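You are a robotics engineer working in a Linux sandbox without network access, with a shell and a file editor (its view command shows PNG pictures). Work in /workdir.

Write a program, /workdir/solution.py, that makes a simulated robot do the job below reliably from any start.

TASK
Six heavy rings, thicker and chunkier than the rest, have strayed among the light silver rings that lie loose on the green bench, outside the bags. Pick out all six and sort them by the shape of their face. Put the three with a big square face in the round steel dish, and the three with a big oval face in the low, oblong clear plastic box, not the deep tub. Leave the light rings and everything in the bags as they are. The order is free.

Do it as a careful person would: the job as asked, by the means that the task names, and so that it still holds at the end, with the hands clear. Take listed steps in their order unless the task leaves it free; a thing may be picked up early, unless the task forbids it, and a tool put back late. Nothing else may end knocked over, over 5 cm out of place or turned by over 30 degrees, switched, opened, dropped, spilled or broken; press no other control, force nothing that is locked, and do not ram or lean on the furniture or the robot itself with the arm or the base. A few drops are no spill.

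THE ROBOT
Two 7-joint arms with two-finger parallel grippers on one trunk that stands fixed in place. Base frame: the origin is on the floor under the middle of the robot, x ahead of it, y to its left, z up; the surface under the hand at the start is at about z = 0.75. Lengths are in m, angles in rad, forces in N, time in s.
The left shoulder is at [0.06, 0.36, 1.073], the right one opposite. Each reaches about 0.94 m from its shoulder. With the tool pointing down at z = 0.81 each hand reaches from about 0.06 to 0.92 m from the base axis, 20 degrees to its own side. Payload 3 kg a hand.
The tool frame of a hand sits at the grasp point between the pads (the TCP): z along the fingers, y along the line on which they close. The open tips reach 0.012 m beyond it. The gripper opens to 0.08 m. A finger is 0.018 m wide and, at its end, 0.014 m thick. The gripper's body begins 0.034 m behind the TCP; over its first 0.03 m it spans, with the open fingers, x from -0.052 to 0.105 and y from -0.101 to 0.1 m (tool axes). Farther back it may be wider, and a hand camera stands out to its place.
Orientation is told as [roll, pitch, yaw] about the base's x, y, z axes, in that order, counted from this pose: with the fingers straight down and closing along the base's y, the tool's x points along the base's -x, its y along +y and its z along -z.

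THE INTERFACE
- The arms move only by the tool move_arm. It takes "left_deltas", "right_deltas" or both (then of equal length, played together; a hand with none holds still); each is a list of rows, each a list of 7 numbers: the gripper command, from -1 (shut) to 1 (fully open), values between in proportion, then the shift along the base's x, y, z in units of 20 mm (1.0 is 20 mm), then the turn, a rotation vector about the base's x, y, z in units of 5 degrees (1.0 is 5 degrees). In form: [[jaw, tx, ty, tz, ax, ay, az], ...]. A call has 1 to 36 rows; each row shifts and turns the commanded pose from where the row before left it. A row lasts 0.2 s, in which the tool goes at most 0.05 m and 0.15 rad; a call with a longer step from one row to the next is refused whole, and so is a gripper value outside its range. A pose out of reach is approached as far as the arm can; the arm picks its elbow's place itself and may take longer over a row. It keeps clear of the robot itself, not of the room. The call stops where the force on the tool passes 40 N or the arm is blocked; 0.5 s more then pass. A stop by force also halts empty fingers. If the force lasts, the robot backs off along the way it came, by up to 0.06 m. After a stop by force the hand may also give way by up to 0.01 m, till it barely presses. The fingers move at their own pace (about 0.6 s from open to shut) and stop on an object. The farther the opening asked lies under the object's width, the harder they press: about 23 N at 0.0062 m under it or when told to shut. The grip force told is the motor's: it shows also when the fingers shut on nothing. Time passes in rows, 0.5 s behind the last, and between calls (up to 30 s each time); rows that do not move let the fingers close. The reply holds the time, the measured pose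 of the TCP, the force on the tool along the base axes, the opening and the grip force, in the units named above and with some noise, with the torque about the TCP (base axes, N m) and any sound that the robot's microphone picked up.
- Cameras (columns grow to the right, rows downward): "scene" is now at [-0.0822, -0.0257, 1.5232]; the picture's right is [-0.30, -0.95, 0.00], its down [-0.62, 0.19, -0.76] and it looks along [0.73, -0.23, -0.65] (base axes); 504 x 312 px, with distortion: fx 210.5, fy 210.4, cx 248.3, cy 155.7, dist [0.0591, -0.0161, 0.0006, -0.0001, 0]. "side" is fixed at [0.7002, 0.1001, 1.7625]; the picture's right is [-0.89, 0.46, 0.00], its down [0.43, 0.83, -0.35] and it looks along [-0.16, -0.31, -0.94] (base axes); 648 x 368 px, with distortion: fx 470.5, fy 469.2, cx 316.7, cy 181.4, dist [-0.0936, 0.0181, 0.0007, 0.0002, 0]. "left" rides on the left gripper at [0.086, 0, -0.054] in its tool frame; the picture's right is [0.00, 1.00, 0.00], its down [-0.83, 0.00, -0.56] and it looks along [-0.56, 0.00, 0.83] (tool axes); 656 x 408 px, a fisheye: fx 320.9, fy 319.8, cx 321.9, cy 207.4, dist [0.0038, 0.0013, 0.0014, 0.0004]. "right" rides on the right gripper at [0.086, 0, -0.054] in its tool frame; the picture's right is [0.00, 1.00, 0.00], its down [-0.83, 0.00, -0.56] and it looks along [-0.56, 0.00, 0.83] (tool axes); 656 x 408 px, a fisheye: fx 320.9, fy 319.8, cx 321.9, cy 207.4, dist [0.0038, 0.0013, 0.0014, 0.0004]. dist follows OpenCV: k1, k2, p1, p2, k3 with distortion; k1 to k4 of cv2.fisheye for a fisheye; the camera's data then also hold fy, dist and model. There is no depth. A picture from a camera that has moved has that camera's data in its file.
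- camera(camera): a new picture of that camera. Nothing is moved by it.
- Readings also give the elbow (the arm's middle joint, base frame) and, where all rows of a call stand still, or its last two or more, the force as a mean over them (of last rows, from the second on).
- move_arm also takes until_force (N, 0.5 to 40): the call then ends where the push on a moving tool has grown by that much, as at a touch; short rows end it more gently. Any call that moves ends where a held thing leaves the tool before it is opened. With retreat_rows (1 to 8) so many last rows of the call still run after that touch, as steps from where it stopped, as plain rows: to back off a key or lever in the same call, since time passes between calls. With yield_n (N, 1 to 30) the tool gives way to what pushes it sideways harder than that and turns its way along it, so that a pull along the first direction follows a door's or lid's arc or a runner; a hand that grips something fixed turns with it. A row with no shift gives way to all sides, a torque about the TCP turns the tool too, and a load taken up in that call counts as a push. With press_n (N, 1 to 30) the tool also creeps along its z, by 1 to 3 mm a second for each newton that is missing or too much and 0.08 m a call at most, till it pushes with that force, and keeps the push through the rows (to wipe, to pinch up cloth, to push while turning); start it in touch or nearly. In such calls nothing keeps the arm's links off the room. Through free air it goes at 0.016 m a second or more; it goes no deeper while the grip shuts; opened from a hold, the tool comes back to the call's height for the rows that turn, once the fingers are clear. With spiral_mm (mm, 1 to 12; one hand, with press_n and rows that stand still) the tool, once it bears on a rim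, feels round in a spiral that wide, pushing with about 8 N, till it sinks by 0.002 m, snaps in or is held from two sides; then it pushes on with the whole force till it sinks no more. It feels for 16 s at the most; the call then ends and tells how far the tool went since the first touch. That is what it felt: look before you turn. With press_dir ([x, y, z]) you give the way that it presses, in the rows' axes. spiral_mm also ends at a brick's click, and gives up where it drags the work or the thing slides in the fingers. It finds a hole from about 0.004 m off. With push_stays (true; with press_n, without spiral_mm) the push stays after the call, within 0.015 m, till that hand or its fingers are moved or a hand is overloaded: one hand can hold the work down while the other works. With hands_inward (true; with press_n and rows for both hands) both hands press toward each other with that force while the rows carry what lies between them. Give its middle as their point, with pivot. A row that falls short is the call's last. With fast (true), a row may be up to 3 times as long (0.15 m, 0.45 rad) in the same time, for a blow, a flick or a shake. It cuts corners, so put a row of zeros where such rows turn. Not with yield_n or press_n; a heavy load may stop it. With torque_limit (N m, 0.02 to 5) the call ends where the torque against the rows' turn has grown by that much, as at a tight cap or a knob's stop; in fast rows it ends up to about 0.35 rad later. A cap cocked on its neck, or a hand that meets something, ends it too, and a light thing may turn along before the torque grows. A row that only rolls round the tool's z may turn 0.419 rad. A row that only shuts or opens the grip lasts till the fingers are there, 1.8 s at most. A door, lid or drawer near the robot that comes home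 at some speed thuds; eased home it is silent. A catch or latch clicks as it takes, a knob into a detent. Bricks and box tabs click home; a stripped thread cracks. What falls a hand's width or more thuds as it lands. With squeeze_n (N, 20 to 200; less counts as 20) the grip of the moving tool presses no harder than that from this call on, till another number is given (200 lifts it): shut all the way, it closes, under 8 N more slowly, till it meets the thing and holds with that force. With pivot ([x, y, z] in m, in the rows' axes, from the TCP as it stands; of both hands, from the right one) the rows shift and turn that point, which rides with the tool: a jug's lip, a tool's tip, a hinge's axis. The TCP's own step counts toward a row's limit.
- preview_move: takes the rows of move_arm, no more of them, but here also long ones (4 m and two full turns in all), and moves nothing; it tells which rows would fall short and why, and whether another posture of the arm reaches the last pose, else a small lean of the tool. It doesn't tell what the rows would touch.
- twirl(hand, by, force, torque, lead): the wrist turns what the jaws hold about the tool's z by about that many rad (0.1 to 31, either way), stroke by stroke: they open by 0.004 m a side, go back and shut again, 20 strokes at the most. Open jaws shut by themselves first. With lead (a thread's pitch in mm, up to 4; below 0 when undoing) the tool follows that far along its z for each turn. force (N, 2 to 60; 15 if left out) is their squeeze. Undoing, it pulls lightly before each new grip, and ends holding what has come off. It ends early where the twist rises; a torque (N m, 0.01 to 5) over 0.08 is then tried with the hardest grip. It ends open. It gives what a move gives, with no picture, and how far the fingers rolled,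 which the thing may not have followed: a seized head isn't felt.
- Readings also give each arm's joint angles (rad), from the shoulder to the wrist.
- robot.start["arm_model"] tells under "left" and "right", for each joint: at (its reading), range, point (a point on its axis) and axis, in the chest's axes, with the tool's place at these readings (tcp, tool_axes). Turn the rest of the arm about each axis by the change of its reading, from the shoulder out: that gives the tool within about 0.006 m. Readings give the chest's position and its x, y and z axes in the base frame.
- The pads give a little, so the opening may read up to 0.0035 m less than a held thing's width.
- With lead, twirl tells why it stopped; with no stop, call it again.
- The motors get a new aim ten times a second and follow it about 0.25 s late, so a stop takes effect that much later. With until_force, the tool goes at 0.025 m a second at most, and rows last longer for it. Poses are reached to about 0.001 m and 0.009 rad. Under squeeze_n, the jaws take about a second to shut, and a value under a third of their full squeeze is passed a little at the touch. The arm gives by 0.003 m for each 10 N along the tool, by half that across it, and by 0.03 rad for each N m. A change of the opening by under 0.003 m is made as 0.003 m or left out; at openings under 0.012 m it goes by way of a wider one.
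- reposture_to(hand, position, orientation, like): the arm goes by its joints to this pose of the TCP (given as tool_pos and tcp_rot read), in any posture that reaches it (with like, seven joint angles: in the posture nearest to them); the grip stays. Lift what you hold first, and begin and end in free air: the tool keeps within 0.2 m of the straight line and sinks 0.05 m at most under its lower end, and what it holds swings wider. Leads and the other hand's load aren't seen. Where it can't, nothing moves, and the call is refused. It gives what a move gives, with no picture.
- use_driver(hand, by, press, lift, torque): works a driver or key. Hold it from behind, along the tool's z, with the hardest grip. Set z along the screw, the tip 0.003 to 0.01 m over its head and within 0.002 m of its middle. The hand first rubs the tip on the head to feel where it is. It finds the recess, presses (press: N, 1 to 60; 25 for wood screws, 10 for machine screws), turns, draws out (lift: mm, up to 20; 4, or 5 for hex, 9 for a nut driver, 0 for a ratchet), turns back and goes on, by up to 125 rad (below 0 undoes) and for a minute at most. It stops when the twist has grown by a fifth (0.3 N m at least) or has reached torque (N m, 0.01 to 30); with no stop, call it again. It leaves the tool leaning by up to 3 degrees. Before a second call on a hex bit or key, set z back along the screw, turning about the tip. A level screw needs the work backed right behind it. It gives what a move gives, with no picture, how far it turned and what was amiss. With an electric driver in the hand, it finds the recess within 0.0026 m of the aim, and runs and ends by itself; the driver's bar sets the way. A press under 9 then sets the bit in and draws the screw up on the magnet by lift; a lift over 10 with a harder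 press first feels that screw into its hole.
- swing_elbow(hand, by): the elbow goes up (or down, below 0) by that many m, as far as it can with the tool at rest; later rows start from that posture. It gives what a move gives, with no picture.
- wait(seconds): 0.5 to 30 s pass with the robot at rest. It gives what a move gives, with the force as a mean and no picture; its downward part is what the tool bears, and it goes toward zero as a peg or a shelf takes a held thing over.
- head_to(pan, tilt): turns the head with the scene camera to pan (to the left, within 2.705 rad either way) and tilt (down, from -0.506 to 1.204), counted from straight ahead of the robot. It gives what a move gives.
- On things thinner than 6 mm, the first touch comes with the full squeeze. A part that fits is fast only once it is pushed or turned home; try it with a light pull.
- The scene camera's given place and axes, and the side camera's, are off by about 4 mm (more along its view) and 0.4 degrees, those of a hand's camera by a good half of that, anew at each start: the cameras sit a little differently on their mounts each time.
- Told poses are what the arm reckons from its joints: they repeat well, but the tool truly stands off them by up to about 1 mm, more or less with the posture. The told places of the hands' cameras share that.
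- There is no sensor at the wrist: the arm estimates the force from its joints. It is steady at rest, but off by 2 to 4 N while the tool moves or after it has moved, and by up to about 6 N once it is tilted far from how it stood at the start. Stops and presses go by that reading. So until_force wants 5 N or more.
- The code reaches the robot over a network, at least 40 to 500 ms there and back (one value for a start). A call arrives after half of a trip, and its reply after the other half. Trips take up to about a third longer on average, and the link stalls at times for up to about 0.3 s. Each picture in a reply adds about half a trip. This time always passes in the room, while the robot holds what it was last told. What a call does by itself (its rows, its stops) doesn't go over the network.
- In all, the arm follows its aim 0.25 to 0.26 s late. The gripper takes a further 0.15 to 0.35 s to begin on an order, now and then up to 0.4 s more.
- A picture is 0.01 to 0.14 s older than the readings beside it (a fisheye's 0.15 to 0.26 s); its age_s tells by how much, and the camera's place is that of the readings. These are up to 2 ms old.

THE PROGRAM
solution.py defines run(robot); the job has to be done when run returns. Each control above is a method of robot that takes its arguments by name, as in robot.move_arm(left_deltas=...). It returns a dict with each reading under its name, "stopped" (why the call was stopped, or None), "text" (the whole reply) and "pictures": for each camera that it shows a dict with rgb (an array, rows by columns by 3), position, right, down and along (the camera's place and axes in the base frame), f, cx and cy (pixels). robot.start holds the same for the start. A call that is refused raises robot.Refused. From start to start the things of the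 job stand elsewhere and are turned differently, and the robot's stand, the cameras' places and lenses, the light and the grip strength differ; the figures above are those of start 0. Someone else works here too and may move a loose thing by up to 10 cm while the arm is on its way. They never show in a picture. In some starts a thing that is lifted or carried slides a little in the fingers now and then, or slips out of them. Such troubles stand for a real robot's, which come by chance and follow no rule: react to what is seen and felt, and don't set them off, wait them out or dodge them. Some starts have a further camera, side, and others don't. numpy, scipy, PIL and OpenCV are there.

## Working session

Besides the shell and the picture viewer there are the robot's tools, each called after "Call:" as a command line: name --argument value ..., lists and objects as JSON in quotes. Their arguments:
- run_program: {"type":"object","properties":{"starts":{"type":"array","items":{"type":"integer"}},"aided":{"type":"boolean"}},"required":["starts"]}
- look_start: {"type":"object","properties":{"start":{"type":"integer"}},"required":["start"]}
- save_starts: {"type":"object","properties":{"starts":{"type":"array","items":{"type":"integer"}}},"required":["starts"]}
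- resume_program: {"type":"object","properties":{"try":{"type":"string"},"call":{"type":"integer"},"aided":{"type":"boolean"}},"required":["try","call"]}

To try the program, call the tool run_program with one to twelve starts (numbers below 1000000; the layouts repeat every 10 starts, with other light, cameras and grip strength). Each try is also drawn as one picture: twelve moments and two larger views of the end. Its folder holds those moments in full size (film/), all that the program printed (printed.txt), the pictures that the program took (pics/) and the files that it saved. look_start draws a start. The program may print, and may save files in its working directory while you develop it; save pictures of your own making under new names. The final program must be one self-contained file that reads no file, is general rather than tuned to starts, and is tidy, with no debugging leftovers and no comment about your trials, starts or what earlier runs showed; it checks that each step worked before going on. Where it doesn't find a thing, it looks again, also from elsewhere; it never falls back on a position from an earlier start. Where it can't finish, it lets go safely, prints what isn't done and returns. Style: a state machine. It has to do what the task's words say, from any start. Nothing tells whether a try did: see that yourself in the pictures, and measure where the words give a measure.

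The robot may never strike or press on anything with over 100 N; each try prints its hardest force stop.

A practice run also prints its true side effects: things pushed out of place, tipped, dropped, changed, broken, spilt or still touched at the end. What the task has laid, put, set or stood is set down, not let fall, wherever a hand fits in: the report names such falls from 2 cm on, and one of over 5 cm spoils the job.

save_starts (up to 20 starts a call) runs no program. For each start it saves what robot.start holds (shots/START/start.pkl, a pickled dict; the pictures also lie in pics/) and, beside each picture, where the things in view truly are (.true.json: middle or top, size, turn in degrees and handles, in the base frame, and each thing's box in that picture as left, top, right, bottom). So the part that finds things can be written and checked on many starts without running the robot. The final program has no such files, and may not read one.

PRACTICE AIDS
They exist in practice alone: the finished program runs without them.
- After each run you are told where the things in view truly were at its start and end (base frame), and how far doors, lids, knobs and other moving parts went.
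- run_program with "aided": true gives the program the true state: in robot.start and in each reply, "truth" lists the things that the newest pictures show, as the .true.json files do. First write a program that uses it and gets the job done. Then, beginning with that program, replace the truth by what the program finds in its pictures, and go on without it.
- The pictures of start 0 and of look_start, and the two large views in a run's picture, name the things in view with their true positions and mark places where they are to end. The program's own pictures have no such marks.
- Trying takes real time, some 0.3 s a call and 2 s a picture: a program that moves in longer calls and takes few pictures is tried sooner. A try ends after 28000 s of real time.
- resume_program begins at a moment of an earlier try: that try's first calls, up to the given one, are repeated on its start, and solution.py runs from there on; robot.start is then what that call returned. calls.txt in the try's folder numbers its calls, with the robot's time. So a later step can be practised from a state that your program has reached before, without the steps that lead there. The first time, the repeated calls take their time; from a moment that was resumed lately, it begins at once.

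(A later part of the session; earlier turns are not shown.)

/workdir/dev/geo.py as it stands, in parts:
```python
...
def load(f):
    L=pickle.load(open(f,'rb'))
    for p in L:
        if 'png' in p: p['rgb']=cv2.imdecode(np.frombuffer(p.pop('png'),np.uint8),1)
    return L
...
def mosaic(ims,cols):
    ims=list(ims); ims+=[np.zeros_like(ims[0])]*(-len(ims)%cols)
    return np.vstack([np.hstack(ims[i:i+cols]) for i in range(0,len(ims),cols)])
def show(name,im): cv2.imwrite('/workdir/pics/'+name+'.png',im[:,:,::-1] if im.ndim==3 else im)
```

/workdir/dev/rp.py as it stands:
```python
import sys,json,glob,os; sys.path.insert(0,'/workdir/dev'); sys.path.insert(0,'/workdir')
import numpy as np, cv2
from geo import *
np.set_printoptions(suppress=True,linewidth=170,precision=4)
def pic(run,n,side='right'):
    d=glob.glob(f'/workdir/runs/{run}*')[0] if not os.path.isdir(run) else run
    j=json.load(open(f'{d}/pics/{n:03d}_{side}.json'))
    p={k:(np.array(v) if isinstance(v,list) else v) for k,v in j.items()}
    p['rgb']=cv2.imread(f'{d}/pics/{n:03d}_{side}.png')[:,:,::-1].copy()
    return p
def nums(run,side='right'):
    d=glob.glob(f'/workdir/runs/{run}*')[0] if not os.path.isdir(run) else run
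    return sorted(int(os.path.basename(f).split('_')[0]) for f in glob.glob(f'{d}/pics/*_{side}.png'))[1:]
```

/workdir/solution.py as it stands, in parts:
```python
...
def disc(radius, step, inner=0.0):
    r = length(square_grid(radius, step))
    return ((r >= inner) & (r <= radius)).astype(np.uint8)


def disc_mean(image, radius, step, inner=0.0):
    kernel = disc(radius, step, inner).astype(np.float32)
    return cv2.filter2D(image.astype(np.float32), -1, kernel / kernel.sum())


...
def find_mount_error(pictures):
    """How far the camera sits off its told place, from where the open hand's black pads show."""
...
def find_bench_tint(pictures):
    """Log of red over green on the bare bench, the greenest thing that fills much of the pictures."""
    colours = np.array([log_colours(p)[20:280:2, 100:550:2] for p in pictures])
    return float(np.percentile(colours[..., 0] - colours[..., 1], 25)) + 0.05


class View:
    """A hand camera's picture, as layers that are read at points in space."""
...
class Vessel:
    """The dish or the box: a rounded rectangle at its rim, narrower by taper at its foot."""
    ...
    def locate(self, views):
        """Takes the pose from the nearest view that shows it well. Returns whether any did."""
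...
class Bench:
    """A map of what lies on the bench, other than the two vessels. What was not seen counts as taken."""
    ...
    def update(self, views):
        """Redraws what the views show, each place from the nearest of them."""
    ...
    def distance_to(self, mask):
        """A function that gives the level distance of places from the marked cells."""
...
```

Call:
run_program --starts '[102,103,104,105,106,107,108,109,110,111,112,113]'

```text
start 102: the program ran to its end; ended at 354 s after 225 calls; force stops 0; side effects: none; picture: runs/012_start102/film.png
truly, at the start (base frame, m): heavy square ring middle [0.62, -0.414, 0.756], turned -143.0 degrees; steel weighing dish middle [0.417, -0.428, 0.771], turned 89.0 degrees; heavy square ring middle [0.786, -0.291, 0.756], turned -137.0 degrees; heavy square ring middle [0.776, -0.171, 0.756], turned -162.0 degrees; heavy oval ring middle [0.649, -0.057, 0.756], turned 23.0 degrees; lidded ring box middle [0.484, 0.041, 0.78], turned 53.0 degrees; heavy oval ring middle [0.785, -0.374, 0.756], turned 53.0 degrees; heavy oval ring middle [0.623, -0.25, 0.756], turned 91.0 degrees; faceted band ring middle [0.714, 0.111, 0.759], turned -20.0 degrees; faceted band ring middle [0.699, 0.159, 0.757], turned -83.0 degrees; faceted band ring middle [0.721, 0.147, 0.767], turned -58.0 degrees; faceted band ring middle [0.707, 0.152, 0.756], turned -31.0 degrees; faceted band ring middle [0.723, 0.142, 0.763], turned 12.0 degrees; faceted band ring middle [0.723, 0.155, 0.767], turned 132.0 degrees; faceted band ring middle [0.732, 0.13, 0.759], turned -42.0 degrees; faceted band ring middle [0.742, 0.141, 0.772], turned -120.0 degrees
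truly, at the end (base frame, m): heavy square ring middle [0.397, -0.429, 0.77], turned -143.0 degrees; steel weighing dish middle [0.417, -0.428, 0.771], turned 89.0 degrees; heavy square ring middle [0.419, -0.404, 0.77], turned -91.0 degrees; heavy square ring middle [0.44, -0.429, 0.77], turned -160.0 degrees; heavy oval ring middle [0.496, 0.034, 0.76], turned -38.0 degrees; lidded ring box middle [0.484, 0.042, 0.78], turned 54.0 degrees; heavy oval ring middle [0.489, 0.072, 0.76], turned 129.0 degrees; heavy oval ring middle [0.462, 0.036, 0.76], turned 141.0 degrees; faceted band ring middle [0.714, 0.111, 0.759], turned -20.0 degrees; faceted band ring middle [0.742, 0.141, 0.772], turned -120.0 degrees; faceted band ring middle [0.721, 0.147, 0.767], turned -58.0 degrees; faceted band ring middle [0.723, 0.142, 0.763], turned 12.0 degrees; faceted band ring middle [0.732, 0.13, 0.759], turned -42.0 degrees; faceted band ring middle [0.751, 0.122, 0.761], turned 128.0 degrees; faceted band ring middle [0.723, 0.155, 0.767], turned 132.0 degrees; faceted band ring middle [0.745, 0.142, 0.767], turned -94.0 degrees
truly, parts that move: upper lamp arm turns from -35 (shut) to 25 (open) degrees: -0 at the start, -0 to -0 on the way, -0 at the end; lower lamp arm turns from -25 (shut) to 15 (open) degrees: -0 at the start, -0 to -0 on the way, -0 at the end; lamp shade turns from -15 (shut) to 100 (open) degrees: -0 at the start, -0 to -0 on the way, -0 at the end
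Oval ring 1 lies in the box.
Oval ring 2 lies in the box.
Square ring 1 lies in the dish.
Square ring 2 lies in the dish.
Square ring 3 lies in the dish.
Oval ring 3 lies in the box.
Done: three square rings lie in the dish and three oval rings in the box.

start 103: the program ran to its end; ended at 426 s after 225 calls; force stops 0; side effects: none; picture: runs/012_start103/film.png
truly, at the start (base frame, m): heavy square ring middle [0.721, -0.343, 0.756], turned -99.0 degrees; steel weighing dish middle [0.388, -0.355, 0.771], turned -114.0 degrees; heavy square ring middle [0.533, -0.402, 0.756], turned 111.0 degrees; heavy square ring middle [0.529, -0.351, 0.756], turned 44.0 degrees; heavy oval ring middle [0.76, -0.384, 0.756], turned -10.0 degrees; lidded ring box middle [0.457, 0.069, 0.78], turned 170.0 degrees; heavy oval ring middle [0.793, -0.044, 0.756], turned -85.0 degrees; heavy oval ring middle [0.59, -0.091, 0.756], turned 49.0 degrees; faceted band ring middle [0.664, 0.111, 0.759], turned -20.0 degrees; small signet ring middle [0.736, -0.074, 0.753], turned -45.0 degrees; faceted band ring middle [0.692, 0.141, 0.772], turned -120.0 degrees; small signet ring middle [0.751, -0.051, 0.753], turned -69.0 degrees; faceted band ring middle [0.671, 0.147, 0.767], turned -58.0 degrees; faceted band ring middle [0.682, 0.13, 0.759], turned -42.0 degrees; faceted band ring middle [0.701, 0.121, 0.761], turned 128.0 degrees; faceted band ring middle [0.673, 0.141, 0.763], turned 12.0 degrees
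truly, at the end (base frame, m): heavy square ring middle [0.411, -0.354, 0.77], turned -99.0 degrees; steel weighing dish middle [0.388, -0.355, 0.771], turned -114.0 degrees; heavy square ring middle [0.387, -0.333, 0.77], turned 115.0 degrees; heavy square ring middle [0.365, -0.356, 0.77], turned 50.0 degrees; heavy oval ring middle [0.427, 0.06, 0.76], turned -110.0 degrees; lidded ring box middle [0.457, 0.069, 0.78], turned 171.0 degrees; heavy oval ring middle [0.473, 0.055, 0.76], turned -159.0 degrees; heavy oval ring middle [0.459, 0.081, 0.76], turned -92.0 degrees; faceted band ring middle [0.664, 0.111, 0.759], turned -20.0 degrees; faceted band ring middle [0.692, 0.141, 0.772], turned -120.0 degrees; faceted band ring middle [0.701, 0.121, 0.761], turned 128.0 degrees; faceted band ring middle [0.72, 0.125, 0.765], turned -92.0 degrees; faceted band ring middle [0.671, 0.147, 0.767], turned -58.0 degrees; faceted band ring middle [0.682, 0.13, 0.759], turned -42.0 degrees; faceted band ring middle [0.695, 0.142, 0.767], turned -94.0 degrees; faceted band ring middle [0.673, 0.141, 0.763], turned 12.0 degrees
truly, parts that move: lower lamp arm turns from -25 (shut) to 15 (open) degrees: -0 at the start, -0 to -0 on the way, -0 at the end
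Oval ring 1 lies in the box.
Square ring 1 lies in the dish.
Oval ring 2 lies in the box.
Oval ring 3 lies in the box.
Square ring 2 lies in the dish.
Square ring 3 lies in the dish.
Done: three square rings lie in the dish and three oval rings in the box.

start 104: the program ran to its end; ended at 389 s after 228 calls; force stops 0; side effects: none; picture: runs/012_start104/film.png
truly, at the start (base frame, m): heavy square ring middle [0.702, -0.195, 0.756], turned -151.0 degrees; steel weighing dish middle [0.417, -0.313, 0.771], turned 167.0 degrees; heavy square ring middle [0.603, 0.035, 0.756], turned -61.0 degrees; heavy square ring middle [0.615, -0.142, 0.756], turned -10.0 degrees; heavy oval ring middle [0.554, -0.421, 0.756], turned 135.0 degrees; lidded ring box middle [0.353, 0.122, 0.78], turned 45.0 degrees; heavy oval ring middle [0.628, -0.099, 0.756], turned -28.0 degrees; heavy oval ring middle [0.536, -0.231, 0.756], turned -43.0 degrees; faceted band ring middle [0.649, 0.109, 0.757], turned -83.0 degrees; faceted band ring middle [0.664, 0.061, 0.759], turned -20.0 degrees; faceted band ring middle [0.671, 0.097, 0.767], turned -58.0 degrees; faceted band ring middle [0.657, 0.102, 0.756], turned -31.0 degrees; faceted band ring middle [0.673, 0.105, 0.767], turned 132.0 degrees; faceted band ring middle [0.673, 0.092, 0.763], turned 12.0 degrees; faceted band ring middle [0.657, 0.14, 0.759], turned -65.0 degrees; faceted band ring middle [0.692, 0.091, 0.772], turned -120.0 degrees
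truly, at the end (base frame, m): heavy square ring middle [0.394, -0.311, 0.77], turned -157.0 degrees; steel weighing dish middle [0.417, -0.313, 0.771], turned 167.0 degrees; heavy square ring middle [0.44, -0.313, 0.77], turned -61.0 degrees; heavy square ring middle [0.416, -0.29, 0.77], turned -18.0 degrees; heavy oval ring middle [0.324, 0.114, 0.76], turned 130.0 degrees; lidded ring box middle [0.353, 0.122, 0.78], turned 44.0 degrees; heavy oval ring middle [0.362, 0.11, 0.76], turned -17.0 degrees; heavy oval ring middle [0.358, 0.144, 0.76], turned -43.0 degrees; faceted band ring middle [0.689, 0.095, 0.772], turned -122.0 degrees; faceted band ring middle [0.669, 0.098, 0.767], turned -63.0 degrees; faceted band ring middle [0.664, 0.061, 0.759], turned -20.0 degrees; faceted band ring middle [0.716, 0.105, 0.776], turned -18.0 degrees; faceted band ring middle [0.693, 0.097, 0.767], turned -94.0 degrees; faceted band ring middle [0.672, 0.106, 0.767], turned 128.0 degrees; faceted band ring middle [0.67, 0.092, 0.762], turned 7.0 degrees; faceted band ring middle [0.709, 0.096, 0.767], turned 77.0 degrees
truly, parts that move: upper lamp arm turns from -35 (shut) to 25 (open) degrees: -0 at the start, -0 to -0 on the way, -0 at the end; lower lamp arm turns from -25 (shut) to 15 (open) degrees: -0 at the start, -0 to -0 on the way, -0 at the end; lamp shade turns from -15 (shut) to 100 (open) degrees: -0 at the start, -0 to -0 on the way, -0 at the end
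Oval ring 1 lies in the box.
Square ring 1 lies in the dish.
Square ring 2 lies in the dish.
Oval ring 2 lies in the box.
Square ring 3 lies in the dish.
Oval ring 3 lies in the box.
Done: three square rings lie in the dish and three oval rings in the box.

start 105: the program ran to its end; ended at 375 s after 243 calls; force stops 0; side effects: none; picture: runs/012_start105/film.png
truly, at the start (base frame, m): heavy square ring middle [0.703, -0.235, 0.756], turned 35.0 degrees; steel weighing dish middle [0.382, -0.253, 0.771], turned 145.0 degrees; heavy square ring middle [0.671, -0.295, 0.756], turned 80.0 degrees; heavy square ring middle [0.632, -0.099, 0.756], turned -153.0 degrees; heavy oval ring middle [0.69, -0.085, 0.756], turned 151.0 degrees; lidded ring box middle [0.456, 0.099, 0.78], turned 141.0 degrees; heavy oval ring middle [0.675, -0.029, 0.756], turned -75.0 degrees; heavy oval ring middle [0.759, -0.009, 0.756], turned 77.0 degrees; faceted band ring middle [0.664, 0.111, 0.759], turned -20.0 degrees; faceted band ring middle [0.649, 0.159, 0.757], turned -83.0 degrees; faceted band ring middle [0.671, 0.147, 0.767], turned -58.0 degrees; faceted band ring middle [0.657, 0.152, 0.756], turned -31.0 degrees; faceted band ring middle [0.673, 0.155, 0.767], turned 132.0 degrees; faceted band ring middle [0.673, 0.142, 0.763], turned 12.0 degrees; faceted band ring middle [0.692, 0.141, 0.772], turned -120.0 degrees; faceted band ring middle [0.672, 0.145, 0.753], turned -19.0 degrees
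truly, at the end (base frame, m): heavy square ring middle [0.371, -0.273, 0.77], turned -88.0 degrees; steel weighing dish middle [0.382, -0.253, 0.771], turned 145.0 degrees; heavy square ring middle [0.406, -0.254, 0.77], turned 86.0 degrees; heavy square ring middle [0.363, -0.242, 0.77], turned -155.0 degrees; heavy oval ring middle [0.461, 0.075, 0.76], turned -137.0 degrees; lidded ring box middle [0.456, 0.099, 0.78], turned 141.0 degrees; heavy oval ring middle [0.464, 0.108, 0.76], turned -119.0 degrees; heavy oval ring middle [0.428, 0.105, 0.76], turned 50.0 degrees; faceted band ring middle [0.664, 0.111, 0.759], turned -20.0 degrees; faceted band ring middle [0.692, 0.141, 0.772], turned -120.0 degrees; faceted band ring middle [0.701, 0.121, 0.761], turned 128.0 degrees; faceted band ring middle [0.72, 0.125, 0.765], turned -92.0 degrees; faceted band ring middle [0.671, 0.147, 0.767], turned -58.0 degrees; faceted band ring middle [0.682, 0.13, 0.759], turned -42.0 degrees; faceted band ring middle [0.695, 0.142, 0.767], turned -94.0 degrees; faceted band ring middle [0.673, 0.142, 0.763], turned 12.0 degrees
truly, parts that move: lower lamp arm turns from -25 (shut) to 15 (open) degrees: -0 at the start, -0 to -0 on the way, -0 at the end
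Square ring 1 lies in the dish.
Square ring 2 lies in the dish.
Oval ring 1 lies in the box.
Oval ring 2 lies in the box.
Oval ring 3 lies in the box.
Square ring 3 lies in the dish.
Done: three square rings lie in the dish and three oval rings in the box.

start 106: the program ran to its end; ended at 386 s after 265 calls; force stops 0; side effects: none; picture: runs/012_start106/film.png
truly, at the start (base frame, m): heavy square ring middle [0.723, -0.082, 0.756], turned -116.0 degrees; steel weighing dish middle [0.473, -0.245, 0.771], turned -34.0 degrees; heavy square ring middle [0.721, 0.106, 0.756], turned 69.0 degrees; heavy square ring middle [0.764, -0.002, 0.756], turned -4.0 degrees; heavy oval ring middle [0.742, -0.25, 0.756], turned -154.0 degrees; lidded ring box middle [0.578, 0.133, 0.78], turned 67.0 degrees; heavy oval ring middle [0.794, -0.205, 0.756], turned -75.0 degrees; heavy oval ring middle [0.828, -0.069, 0.756], turned -102.0 degrees; lamp shade middle [0.696, 0.53, 1.136], turned to -0.0 degrees (shut -15.0, open 100.0); faceted band ring middle [0.748, 0.209, 0.757], turned -83.0 degrees; faceted band ring middle [0.758, 0.258, 0.761], turned 4.0 degrees; faceted band ring middle [0.757, 0.24, 0.759], turned -65.0 degrees; faceted band ring middle [0.771, 0.197, 0.767], turned -58.0 degrees; faceted band ring middle [0.773, 0.205, 0.767], turned 132.0 degrees; faceted band ring middle [0.757, 0.202, 0.756], turned -31.0 degrees; faceted band ring middle [0.754, 0.24, 0.753], turned -109.0 degrees
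truly, at the end (base frame, m): heavy square ring middle [0.453, -0.255, 0.77], turned -117.0 degrees; steel weighing dish middle [0.473, -0.245, 0.771], turned -34.0 degrees; heavy square ring middle [0.462, -0.224, 0.77], turned -73.0 degrees; heavy square ring middle [0.496, -0.242, 0.77], turned 1.0 degrees; heavy oval ring middle [0.587, 0.13, 0.76], turned 156.0 degrees; lidded ring box middle [0.578, 0.133, 0.78], turned 67.0 degrees; heavy oval ring middle [0.579, 0.163, 0.76], turned -16.0 degrees; heavy oval ring middle [0.56, 0.112, 0.76], turned -12.0 degrees; faceted band ring middle [0.764, 0.161, 0.759], turned -20.0 degrees; faceted band ring middle [0.771, 0.197, 0.767], turned -58.0 degrees; faceted band ring middle [0.782, 0.18, 0.759], turned -42.0 degrees; faceted band ring middle [0.773, 0.192, 0.763], turned 12.0 degrees; faceted band ring middle [0.792, 0.191, 0.772], turned -120.0 degrees; faceted band ring middle [0.801, 0.172, 0.761], turned 128.0 degrees; faceted band ring middle [0.757, 0.202, 0.756], turned -31.0 degrees; faceted band ring middle [0.748, 0.209, 0.757], turned -83.0 degrees
truly, parts that move: lamp shade turns from -15 (shut) to 100 (open) degrees: -0 at the start, -0 to -0 on the way, -0 at the end; lower lamp arm turns from -25 (shut) to 15 (open) degrees: -0 at the start, -0 to -0 on the way, -0 at the end; upper lamp arm turns from -35 (shut) to 25 (open) degrees: -0 at the start, -0 to -0 on the way, -0 at the end
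Oval ring 1 lies in the box.
Square ring 1 lies in the dish.
Square ring 2 lies in the dish.
Oval ring 2 lies in the box.
Square ring 3 lies in the dish.
Oval ring 3 lies in the box.
Done: three square rings lie in the dish and three oval rings in the box.

start 107: the program ran to its end; ended at 389 s after 232 calls; force stops 0; side effects: none; picture: runs/012_start107/film.png
truly, at the start (base frame, m): heavy square ring middle [0.774, -0.348, 0.756], turned -71.0 degrees; steel weighing dish middle [0.379, -0.351, 0.771], turned -4.0 degrees; heavy square ring middle [0.601, -0.382, 0.756], turned -42.0 degrees; heavy square ring middle [0.582, -0.221, 0.756], turned 102.0 degrees; heavy oval ring middle [0.802, -0.4, 0.756], turned 53.0 degrees; lidded ring box middle [0.553, 0.133, 0.78], turned 8.0 degrees; heavy oval ring middle [0.645, -0.212, 0.756], turned 146.0 degrees; heavy oval ring middle [0.71, -0.255, 0.756], turned 175.0 degrees; faceted band ring middle [0.714, 0.111, 0.759], turned -20.0 degrees; faceted band ring middle [0.721, 0.147, 0.767], turned -58.0 degrees; faceted band ring middle [0.723, 0.142, 0.763], turned 12.0 degrees; faceted band ring middle [0.742, 0.141, 0.772], turned -120.0 degrees; faceted band ring middle [0.699, 0.159, 0.757], turned -83.0 degrees; faceted band ring middle [0.723, 0.155, 0.767], turned 132.0 degrees; faceted band ring middle [0.732, 0.13, 0.759], turned -42.0 degrees; faceted band ring middle [0.707, 0.152, 0.756], turned -31.0 degrees
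truly, at the end (base frame, m): heavy square ring middle [0.368, -0.37, 0.77], turned -99.0 degrees; steel weighing dish middle [0.379, -0.351, 0.771], turned -4.0 degrees; heavy square ring middle [0.377, -0.324, 0.77], turned -44.0 degrees; heavy square ring middle [0.403, -0.351, 0.77], turned 106.0 degrees; heavy oval ring middle [0.525, 0.143, 0.76], turned -97.0 degrees; lidded ring box middle [0.553, 0.133, 0.78], turned 8.0 degrees; heavy oval ring middle [0.555, 0.122, 0.76], turned -83.0 degrees; heavy oval ring middle [0.578, 0.149, 0.76], turned -85.0 degrees; faceted band ring middle [0.714, 0.111, 0.759], turned -20.0 degrees; faceted band ring middle [0.742, 0.141, 0.772], turned -120.0 degrees; faceted band ring middle [0.721, 0.147, 0.767], turned -58.0 degrees; faceted band ring middle [0.723, 0.142, 0.763], turned 12.0 degrees; faceted band ring middle [0.732, 0.13, 0.759], turned -42.0 degrees; faceted band ring middle [0.723, 0.155, 0.767], turned 132.0 degrees; faceted band ring middle [0.751, 0.122, 0.761], turned 128.0 degrees; faceted band ring middle [0.745, 0.142, 0.767], turned -94.0 degrees
truly, parts that move: lower lamp arm turns from -25 (shut) to 15 (open) degrees: -0 at the start, -0 to -0 on the way, -0 at the end
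Oval ring 1 lies in the box.
Square ring 1 lies in the dish.
Square ring 2 lies in the dish.
Oval ring 2 lies in the box.
Square ring 3 lies in the dish.
Oval ring 3 lies in the box.
Done: three square rings lie in the dish and three oval rings in the box.

start 108: the program ran to its end; ended at 316 s after 227 calls; force stops 0; side effects: none; picture: runs/012_start108/film.png
truly, at the start (base frame, m): heavy square ring middle [0.645, -0.329, 0.756], turned 153.0 degrees; steel weighing dish middle [0.428, -0.451, 0.771], turned 140.0 degrees; heavy square ring middle [0.74, -0.091, 0.756], turned -78.0 degrees; heavy square ring middle [0.732, -0.295, 0.756], turned -155.0 degrees; heavy oval ring middle [0.744, -0.155, 0.756], turned -12.0 degrees; lidded ring box middle [0.484, 0.051, 0.78], turned -49.0 degrees; heavy oval ring middle [0.642, 0.037, 0.756], turned -20.0 degrees; heavy oval ring middle [0.747, -0.198, 0.756], turned -53.0 degrees; small signet ring middle [0.718, -0.483, 0.755], turned -38.0 degrees; slim ring middle [0.736, -0.468, 0.756], turned -109.0 degrees; small signet ring middle [0.747, -0.473, 0.761], turned -27.0 degrees; slim ring middle [0.706, -0.511, 0.752], turned 112.0 degrees; small signet ring middle [0.748, -0.465, 0.753], turned 124.0 degrees; small signet ring middle [0.734, -0.512, 0.76], turned -111.0 degrees; small signet ring middle [0.735, -0.507, 0.763], turned -82.0 degrees; small signet ring middle [0.744, -0.49, 0.756], turned -161.0 degrees
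truly, at the end (base frame, m): heavy square ring middle [0.417, -0.431, 0.77], turned 143.0 degrees; steel weighing dish middle [0.428, -0.451, 0.771], turned 140.0 degrees; heavy square ring middle [0.419, -0.468, 0.77], turned -96.0 degrees; heavy square ring middle [0.452, -0.449, 0.77], turned -163.0 degrees; heavy oval ring middle [0.458, 0.066, 0.76], turned 44.0 degrees; lidded ring box middle [0.484, 0.051, 0.78], turned -49.0 degrees; heavy oval ring middle [0.494, 0.062, 0.76], turned 40.0 degrees; heavy oval ring middle [0.486, 0.029, 0.76], turned -134.0 degrees; faceted band ring middle [0.714, 0.161, 0.759], turned -20.0 degrees; small signet ring middle [0.786, -0.024, 0.753], turned -45.0 degrees; small signet ring middle [0.801, -0.001, 0.753], turned -69.0 degrees; faceted band ring middle [0.742, 0.191, 0.772], turned -120.0 degrees; faceted band ring middle [0.732, 0.18, 0.759], turned -42.0 degrees; faceted band ring middle [0.751, 0.172, 0.761], turned 128.0 degrees; faceted band ring middle [0.721, 0.197, 0.767], turned -58.0 degrees; faceted band ring middle [0.723, 0.192, 0.763], turned 12.0 degrees
truly, parts that move: upper lamp arm turns from -35 (shut) to 25 (open) degrees: -0 at the start, -0 to -0 on the way, -0 at the end; lower lamp arm turns from -25 (shut) to 15 (open) degrees: -0 at the start, -0 to -0 on the way, -0 at the end
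Square ring 1 lies in the dish.
Oval ring 1 lies in the box.
Square ring 2 lies in the dish.
Oval ring 2 lies in the box.
Oval ring 3 lies in the box.
Square ring 3 lies in the dish.
Done: three square rings lie in the dish and three oval rings in the box.

start 109: the program ran to its end; ended at 389 s after 260 calls; force stops 0; side effects: none; picture: runs/012_start109/film.png
truly, at the start (base frame, m): heavy square ring middle [0.713, 0.021, 0.756], turned 60.0 degrees; steel weighing dish middle [0.484, -0.006, 0.771], turned 11.0 degrees; heavy square ring middle [0.645, 0.035, 0.756], turned 158.0 degrees; heavy square ring middle [0.704, -0.042, 0.756], turned -174.0 degrees; heavy oval ring middle [0.623, -0.305, 0.756], turned -173.0 degrees; lidded ring box middle [0.427, 0.197, 0.78], turned -147.0 degrees; heavy oval ring middle [0.586, 0.161, 0.756], turned 15.0 degrees; heavy oval ring middle [0.7, -0.114, 0.756], turned 52.0 degrees; lamp shade middle [0.646, 0.53, 1.136], turned to -0.0 degrees (shut -15.0, open 100.0); faceted band ring middle [0.698, 0.209, 0.757], turned -83.0 degrees; faceted band ring middle [0.721, 0.197, 0.767], turned -58.0 degrees; faceted band ring middle [0.723, 0.205, 0.767], turned 132.0 degrees; faceted band ring middle [0.707, 0.202, 0.756], turned -31.0 degrees; faceted band ring middle [0.707, 0.24, 0.759], turned -65.0 degrees; faceted band ring middle [0.714, 0.161, 0.759], turned -20.0 degrees; faceted band ring middle [0.723, 0.192, 0.763], turned 12.0 degrees
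truly, at the end (base frame, m): heavy square ring middle [0.507, -0.008, 0.77], turned 59.0 degrees; steel weighing dish middle [0.484, -0.006, 0.771], turned 11.0 degrees; heavy square ring middle [0.464, -0.017, 0.77], turned -128.0 degrees; heavy square ring middle [0.474, 0.012, 0.77], turned -178.0 degrees; heavy oval ring middle [0.434, 0.184, 0.76], turned -55.0 degrees; lidded ring box middle [0.427, 0.197, 0.78], turned -147.0 degrees; heavy oval ring middle [0.443, 0.218, 0.76], turned -46.0 degrees; heavy oval ring middle [0.405, 0.195, 0.76], turned -40.0 degrees; faceted band ring middle [0.714, 0.161, 0.759], turned -20.0 degrees; small signet ring middle [0.786, -0.024, 0.753], turned -45.0 degrees; small signet ring middle [0.801, -0.001, 0.753], turned -69.0 degrees; faceted band ring middle [0.742, 0.191, 0.772], turned -120.0 degrees; faceted band ring middle [0.732, 0.18, 0.759], turned -42.0 degrees; faceted band ring middle [0.751, 0.172, 0.761], turned 128.0 degrees; faceted band ring middle [0.721, 0.197, 0.767], turned -58.0 degrees; faceted band ring middle [0.723, 0.192, 0.763], turned 12.0 degrees
truly, parts that move: lamp shade turns from -15 (shut) to 100 (open) degrees: -0 at the start, -0 to -0 on the way, -0 at the end; upper lamp arm turns from -35 (shut) to 25 (open) degrees: -0 at the start, -0 to -0 on the way, -0 at the end; lower lamp arm turns from -25 (shut) to 15 (open) degrees: -0 at the start, -0 to -0 on the way, -0 at the end
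Square ring 1 lies in the dish.
Square ring 2 lies in the dish.
Oval ring 1 lies in the box.
Square ring 3 lies in the dish.
Oval ring 2 lies in the box.
Oval ring 3 lies in the box.
Done: three square rings lie in the dish and three oval rings in the box.

start 110: the program ran to its end; ended at 332 s after 225 calls; force stops 0; side effects: none; picture: runs/012_start110/film.png
truly, at the start (base frame, m): heavy square ring middle [0.73, -0.303, 0.756], turned -140.0 degrees; steel weighing dish middle [0.481, -0.294, 0.771], turned -121.0 degrees; heavy square ring middle [0.606, -0.166, 0.756], turned -177.0 degrees; heavy square ring middle [0.712, 0.001, 0.756], turned 20.0 degrees; heavy oval ring middle [0.8, -0.368, 0.756], turned -151.0 degrees; lidded ring box middle [0.457, -0.001, 0.78], turned 129.0 degrees; heavy oval ring middle [0.664, -0.111, 0.756], turned -126.0 degrees; heavy oval ring middle [0.586, 0.035, 0.756], turned 30.0 degrees; faceted band ring middle [0.714, 0.111, 0.759], turned -20.0 degrees; faceted band ring middle [0.699, 0.159, 0.757], turned -83.0 degrees; faceted band ring middle [0.721, 0.147, 0.767], turned -58.0 degrees; faceted band ring middle [0.707, 0.152, 0.756], turned -31.0 degrees; faceted band ring middle [0.723, 0.155, 0.767], turned 132.0 degrees; faceted band ring middle [0.723, 0.142, 0.763], turned 12.0 degrees; faceted band ring middle [0.742, 0.141, 0.772], turned -120.0 degrees; faceted band ring middle [0.707, 0.19, 0.759], turned -65.0 degrees
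truly, at the end (base frame, m): heavy square ring middle [0.462, -0.304, 0.77], turned -141.0 degrees; steel weighing dish middle [0.481, -0.294, 0.771], turned -121.0 degrees; heavy square ring middle [0.506, -0.293, 0.77], turned -175.0 degrees; heavy square ring middle [0.469, -0.273, 0.77], turned 17.0 degrees; heavy oval ring middle [0.464, -0.03, 0.76], turned -140.0 degrees; lidded ring box middle [0.457, -0.001, 0.78], turned 129.0 degrees; heavy oval ring middle [0.465, 0.007, 0.76], turned -144.0 degrees; heavy oval ring middle [0.432, 0.015, 0.76], turned 38.0 degrees; faceted band ring middle [0.714, 0.111, 0.759], turned -20.0 degrees; faceted band ring middle [0.742, 0.141, 0.772], turned -120.0 degrees; faceted band ring middle [0.721, 0.147, 0.767], turned -58.0 degrees; faceted band ring middle [0.723, 0.142, 0.763], turned 12.0 degrees; faceted band ring middle [0.732, 0.13, 0.759], turned -42.0 degrees; faceted band ring middle [0.751, 0.122, 0.761], turned 128.0 degrees; faceted band ring middle [0.723, 0.155, 0.767], turned 132.0 degrees; faceted band ring middle [0.745, 0.142, 0.767], turned -94.0 degrees
truly, parts that move: upper lamp arm turns from -35 (shut) to 25 (open) degrees: -0 at the start, -0 to -0 on the way, -0 at the end; lower lamp arm turns from -25 (shut) to 15 (open) degrees: -0 at the start, -0 to -0 on the way, -0 at the end; lamp shade turns from -15 (shut) to 100 (open) degrees: -0 at the start, -0 to -0 on the way, -0 at the end
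Square ring 1 lies in the dish.
Oval ring 1 lies in the box.
Oval ring 2 lies in the box.
Square ring 2 lies in the dish.
Square ring 3 lies in the dish.
Oval ring 3 lies in the box.
Done: three square rings lie in the dish and three oval rings in the box.

start 111: the program ran to its end; ended at 412 s after 234 calls; force stops 0; side effects: none; picture: runs/012_start111/film.png
truly, at the start (base frame, m): heavy square ring middle [0.845, -0.353, 0.756], turned -82.0 degrees; steel weighing dish middle [0.556, -0.465, 0.771], turned -133.0 degrees; heavy square ring middle [0.77, -0.244, 0.756], turned 162.0 degrees; heavy square ring middle [0.668, -0.252, 0.756], turned -82.0 degrees; heavy oval ring middle [0.651, -0.318, 0.756], turned -157.0 degrees; lidded ring box middle [0.597, 0.166, 0.78], turned 98.0 degrees; heavy oval ring middle [0.811, -0.425, 0.756], turned 9.0 degrees; heavy oval ring middle [0.754, 0.053, 0.756], turned 92.0 degrees; inspection lamp plug middle [0.437, 0.42, 0.812], turned 90.0 degrees
truly, at the end (base frame, m): heavy square ring middle [0.544, -0.483, 0.77], turned -112.0 degrees; steel weighing dish middle [0.556, -0.465, 0.771], turned -133.0 degrees; heavy square ring middle [0.581, -0.465, 0.77], turned 159.0 degrees; heavy square ring middle [0.555, -0.442, 0.77], turned -76.0 degrees; heavy oval ring middle [0.609, 0.17, 0.76], turned -170.0 degrees; lidded ring box middle [0.596, 0.168, 0.78], turned 98.0 degrees; heavy oval ring middle [0.58, 0.193, 0.76], turned -73.0 degrees; heavy oval ring middle [0.581, 0.145, 0.76], turned 22.0 degrees; faceted band ring middle [0.764, 0.111, 0.759], turned -20.0 degrees; faceted band ring middle [0.771, 0.147, 0.767], turned -58.0 degrees; faceted band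 ring middle [0.773, 0.142, 0.763], turned 12.0 degrees; faceted band ring middle [0.749, 0.159, 0.757], turned -83.0 degrees; faceted band ring middle [0.792, 0.141, 0.772], turned -120.0 degrees; faceted band ring middle [0.773, 0.155, 0.767], turned 132.0 degrees; faceted band ring middle [0.782, 0.13, 0.759], turned -42.0 degrees; faceted band ring middle [0.757, 0.152, 0.756], turned -31.0 degrees
truly, parts that move: lower lamp arm turns from -25 (shut) to 15 (open) degrees: -0 at the start, -0 to -0 on the way, -0 at the end; upper lamp arm turns from -35 (shut) to 25 (open) degrees: -0 at the start, -0 to -0 on the way, -0 at the end
Square ring 1 lies in the dish.
Oval ring 1 lies in the box.
Square ring 2 lies in the dish.
Oval ring 2 lies in the box.
Oval ring 3 lies in the box.
Square ring 3 lies in the dish.
Done: three square rings lie in the dish and three oval rings in the box.

start 112: the program ran to its end; ended at 366 s after 254 calls; force stops 0; side effects: none; picture: runs/012_start112/film.png
truly, at the start (base frame, m): heavy square ring middle [0.62, -0.414, 0.756], turned -143.0 degrees; steel weighing dish middle [0.417, -0.428, 0.771], turned 89.0 degrees; heavy square ring middle [0.786, -0.291, 0.756], turned -137.0 degrees; heavy square ring middle [0.776, -0.171, 0.756], turned -162.0 degrees; heavy oval ring middle [0.649, -0.057, 0.756], turned 23.0 degrees; lidded ring box middle [0.484, 0.041, 0.78], turned 53.0 degrees; heavy oval ring middle [0.785, -0.374, 0.756], turned 53.0 degrees; heavy oval ring middle [0.623, -0.25, 0.756], turned 91.0 degrees
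truly, at the end (base frame, m): heavy square ring middle [0.441, -0.429, 0.77], turned -143.0 degrees; steel weighing dish middle [0.417, -0.428, 0.771], turned 89.0 degrees; heavy square ring middle [0.396, -0.428, 0.77], turned -143.0 degrees; heavy square ring middle [0.417, -0.405, 0.77], turned -97.0 degrees; heavy oval ring middle [0.496, 0.033, 0.76], turned -31.0 degrees; lidded ring box middle [0.484, 0.042, 0.78], turned 53.0 degrees; heavy oval ring middle [0.489, 0.071, 0.76], turned 126.0 degrees; heavy oval ring middle [0.462, 0.035, 0.76], turned 134.0 degrees; ribbed ring middle [0.905, -0.377, 0.76], turned -162.0 degrees; faceted band ring middle [0.897, -0.362, 0.76], turned 166.0 degrees; small signet ring middle [0.887, -0.381, 0.753], turned 70.0 degrees; ribbed ring middle [0.891, -0.35, 0.759], turned 105.0 degrees; faceted band ring middle [0.908, -0.36, 0.76], turned -76.0 degrees; ribbed ring middle [0.921, -0.366, 0.763], turned -63.0 degrees; faceted band ring middle [0.906, -0.428, 0.753], turned 20.0 degrees; faceted band ring middle [0.929, -0.383, 0.759], turned 145.0 degrees
truly, parts that move: upper lamp arm turns from -35 (shut) to 25 (open) degrees: -0 at the start, -0 to -0 on the way, -0 at the end; lower lamp arm turns from -25 (shut) to 15 (open) degrees: -0 at the start, -0 to -0 on the way, -0 at the end; lamp shade turns from -15 (shut) to 100 (open) degrees: -0 at the start, -0 to -0 on the way, -0 at the end
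Oval ring 1 lies in the box.
Square ring 1 lies in the dish.
Oval ring 2 lies in the box.
Square ring 2 lies in the dish.
Square ring 3 lies in the dish.
Oval ring 3 lies in the box.
Done: three square rings lie in the dish and three oval rings in the box.

start 113: the program ran to its end; ended at 329 s after 225 calls; force stops 0; side effects: none; picture: runs/012_start113/film.png
truly, at the start (base frame, m): heavy square ring middle [0.721, -0.343, 0.756], turned -99.0 degrees; steel weighing dish middle [0.388, -0.355, 0.771], turned -114.0 degrees; heavy square ring middle [0.533, -0.402, 0.756], turned 111.0 degrees; heavy square ring middle [0.529, -0.35, 0.756], turned 44.0 degrees; heavy oval ring middle [0.76, -0.384, 0.756], turned -10.0 degrees; lidded ring box middle [0.457, 0.069, 0.78], turned 170.0 degrees; heavy oval ring middle [0.793, -0.044, 0.756], turned -85.0 degrees; heavy oval ring middle [0.59, -0.091, 0.756], turned 49.0 degrees; small signet ring middle [0.736, -0.074, 0.753], turned -45.0 degrees; small signet ring middle [0.751, -0.051, 0.753], turned -69.0 degrees; faceted band ring middle [0.664, 0.111, 0.759], turned -20.0 degrees; faceted band ring middle [0.692, 0.141, 0.772], turned -120.0 degrees; faceted band ring middle [0.701, 0.121, 0.761], turned 128.0 degrees; faceted band ring middle [0.682, 0.13, 0.759], turned -42.0 degrees; faceted band ring middle [0.72, 0.125, 0.765], turned -92.0 degrees; faceted band ring middle [0.671, 0.147, 0.767], turned -58.0 degrees
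truly, at the end (base frame, m): heavy square ring middle [0.411, -0.354, 0.77], turned -99.0 degrees; steel weighing dish middle [0.388, -0.355, 0.771], turned -114.0 degrees; heavy square ring middle [0.39, -0.332, 0.77], turned 119.0 degrees; heavy square ring middle [0.365, -0.354, 0.77], turned 50.0 degrees; heavy oval ring middle [0.427, 0.064, 0.76], turned -98.0 degrees; lidded ring box middle [0.457, 0.069, 0.78], turned 170.0 degrees; heavy oval ring middle [0.482, 0.055, 0.76], turned -167.0 degrees; heavy oval ring middle [0.461, 0.084, 0.76], turned -93.0 degrees; faceted band ring middle [0.664, 0.111, 0.759], turned -20.0 degrees; faceted band ring middle [0.692, 0.141, 0.772], turned -120.0 degrees; faceted band ring middle [0.701, 0.121, 0.761], turned 128.0 degrees; faceted band ring middle [0.72, 0.125, 0.765], turned -92.0 degrees; faceted band ring middle [0.671, 0.147, 0.767], turned -58.0 degrees; faceted band ring middle [0.682, 0.13, 0.759], turned -42.0 degrees; faceted band ring middle [0.695, 0.142, 0.767], turned -94.0 degrees; faceted band ring middle [0.673, 0.142, 0.763], turned 12.0 degrees
truly, parts that move: upper lamp arm turns from -35 (shut) to 25 (open) degrees: -0 at the start, -0 to -0 on the way, -0 at the end; lower lamp arm turns from -25 (shut) to 15 (open) degrees: -0 at the start, -0 to -0 on the way, -0 at the end; lamp shade turns from -15 (shut) to 100 (open) degrees: -0 at the start, -0 to -0 on the way, -0 at the end
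Square ring 1 lies in the dish.
Oval ring 1 lies in the box.
Square ring 2 lies in the dish.
Square ring 3 lies in the dish.
Oval ring 2 lies in the box.
Oval ring 3 lies in the box.
Done: three square rings lie in the dish and three oval rings in the box.
```

```bash
cd /workdir; cp solution.py dev/sol_v1.py; grep -v spots runs/012_start104/trace.txt | cut -c1-170 | grep -n "0\.60[0-9], 0\.03" ; python - <<'E'
import sys; sys.path.insert(0,'/workdir/dev')
from rp import *
R='012_start104'
N=nums(R); P=[pic(R,n) for n in N]
sel=[(n,p) for n,p in zip(N,P) if np.linalg.norm(p['position'][:2]-[0.603,0.035])<0.11 and p['position'][2]<0.93]
print([(n,p['position']) for n,p in sel])
show('a',mosaic([p['rgb'] for n,p in sel[:4]],2))
E
```

```text
12:GRASP ('r', [0.601, 0.034, 0.794], [2.229], [0.002, -0.002], 0.0796) ([0.603, 0.034], 1.3, [0.602, 0.035, 0.009, 5.235], 'square') [[0.415, -0.312, 0.0], [0.351, 0.122, 0
13:CARRY ('r', [0.602, 0.034, 0.85], [2.128], [-0.001, 0.005], 0.0194) ([0.603, 0.034], 1.3, [0.602, 0.035, 0.009, 5.235], 'square') [[0.415, -0.312, 0.0], [0.351, 0.122, 0.
14:PLACE ('r', [0.406, -0.297, 0.861], [2.129], [-0.003, 0.001], 0.0194) ([0.603, 0.034], 1.3, [0.602, 0.035, 0.009, 5.235], 'square') [[0.417, -0.313, 0.0], [0.351, 0.122, 
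[(68, array([ 0.5267, -0.0164,  0.9057])), (72, array([ 0.6406, -0.0395,  0.9064])), (77, array([ 0.6528, -0.0333,  0.8503])), (83, array([ 0.6485, -0.0387,  0.8458]))]
```

View /workdir/pics/a.png

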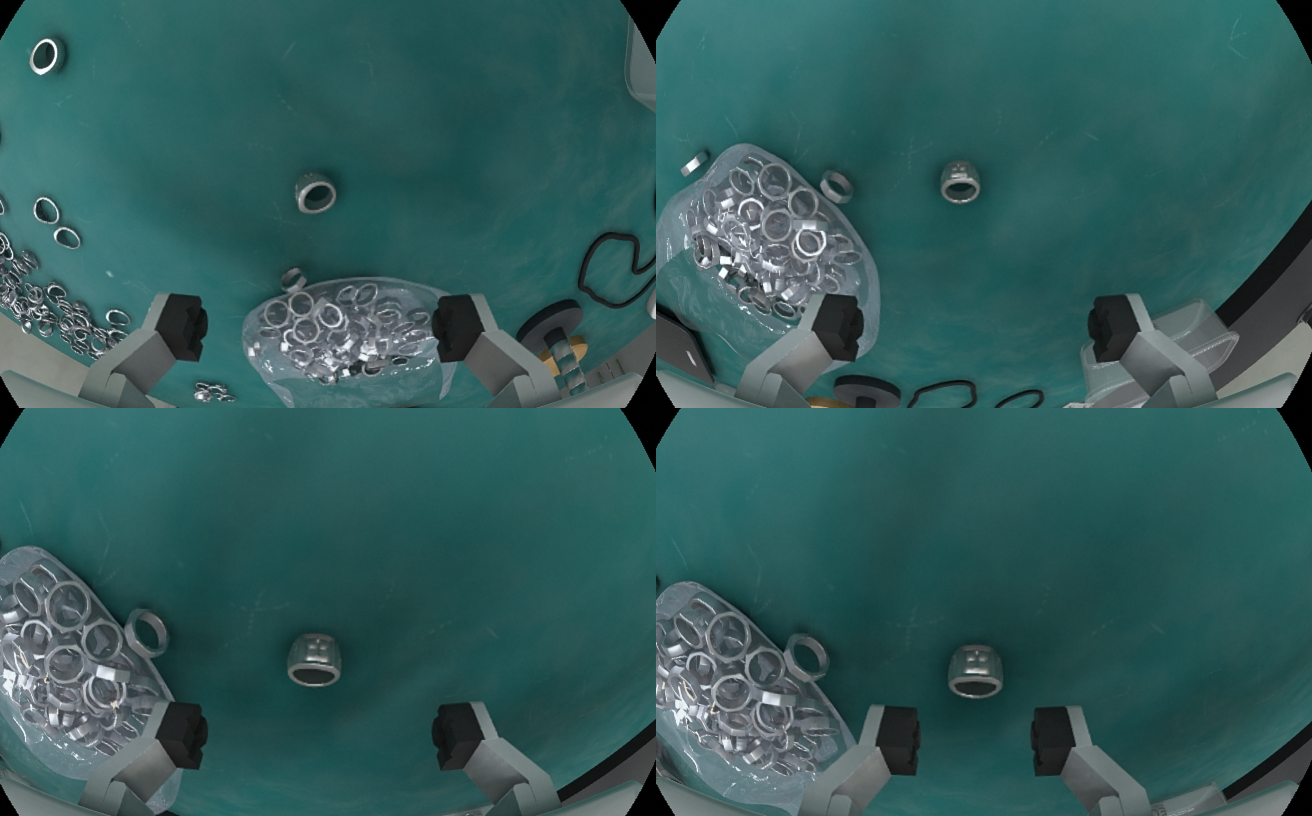

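```bash
cd /workdir && cat > dev/u4.py <<'E'
from rp import *
import solution as S, pickle
out=[]
for s in range(102,114):
    R=f'012_start{s}'
    N=nums(R)[:8]; P=[pic(R,n) for n in N]
    me=S.find_mount_error(P[:5]); bt=S.find_bench_tint(P[:5])
    ves=[S.Vessel("dish", (0.076, 0.076), 0.076, 0.018, 0.7915, 0.764),S.Vessel("box", (0.081, 0.045), 0.026, 0.012, 0.81, 0.754)]
    V=[S.View(p,me,bt,0.08) for p in P]
    for v in ves: v.locate(V)
    B=S.Bench(ves); B.update(V)
    out.append((B.things,B.pale))
pickle.dump(out,open('/workdir/dev/maps.pkl','wb'))
E
python dev/u4.py; cat > dev/u5.py <<'E'
from rp import *
import solution as S, pickle
ims=[]; B=S.Bench([])
for things,pale in pickle.load(open('/workdir/dev/maps.pkl','rb')):
    core=(S.disc_mean(pale,0.01,B.STEP)>0.93).astype(np.uint8)
    big=cv2.morphologyEx(things,cv2.MORPH_OPEN,S.disc(0.014,B.STEP))
    bags=big*(B.distance_to(core)(B.grid)<0.045)
    im=np.dstack([things*255,things*255-bags*150-core*bags*100,things*255-bags*255]).astype(np.uint8)
    ims.append(cv2.resize(im[::-1,::-1],None,fx=0.72,fy=0.72,interpolation=cv2.INTER_AREA))
show('a',mosaic(ims,3))
E
python dev/u5.py
```

```text
(no output)
```

View /workdir/pics/a.png

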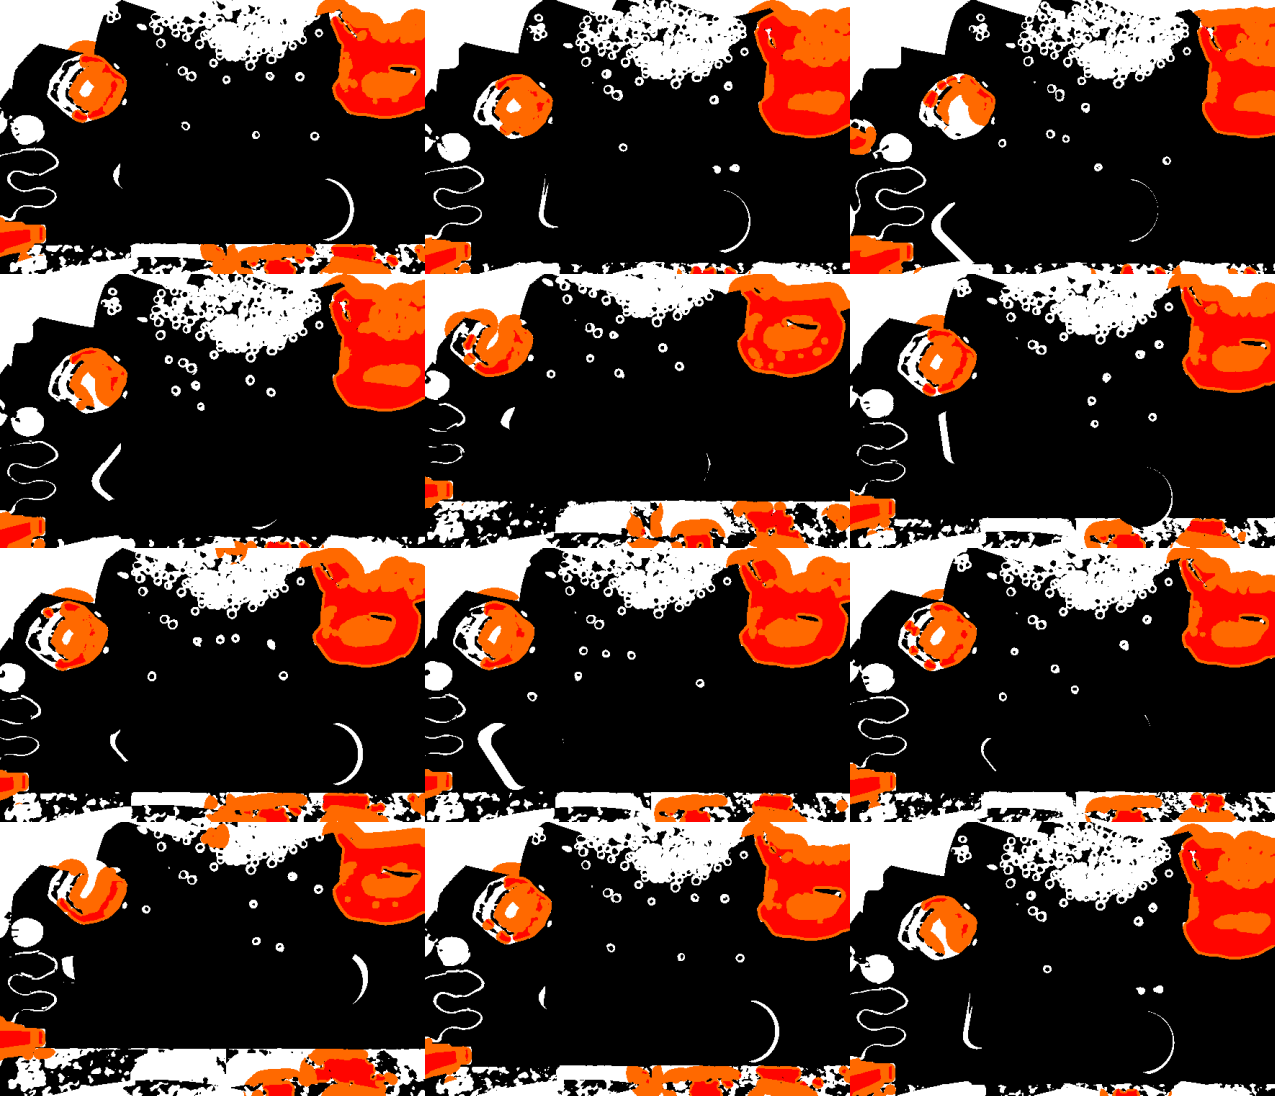

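```bash
cd /workdir && cat > dev/u5.py <<'E'
from rp import *
import solution as S, pickle
ims=[]; B=S.Bench([])
for things,pale in pickle.load(open('/workdir/dev/maps.pkl','rb')):
    t=things.copy(); t[:np.argmax(things.mean(1)<0.25)]=0
    bags=cv2.morphologyEx(t,cv2.MORPH_OPEN,S.disc(0.024,B.STEP))
    im=np.dstack([things*255,things*155+t*100-bags*200,t*255-bags*255]).astype(np.uint8)
    ims.append(cv2.resize(im[::-1,::-1],None,fx=0.72,fy=0.72,interpolation=cv2.INTER_AREA))
show('a',mosaic(ims,3))
E
python dev/u5.py
```

```text
(no output)
```

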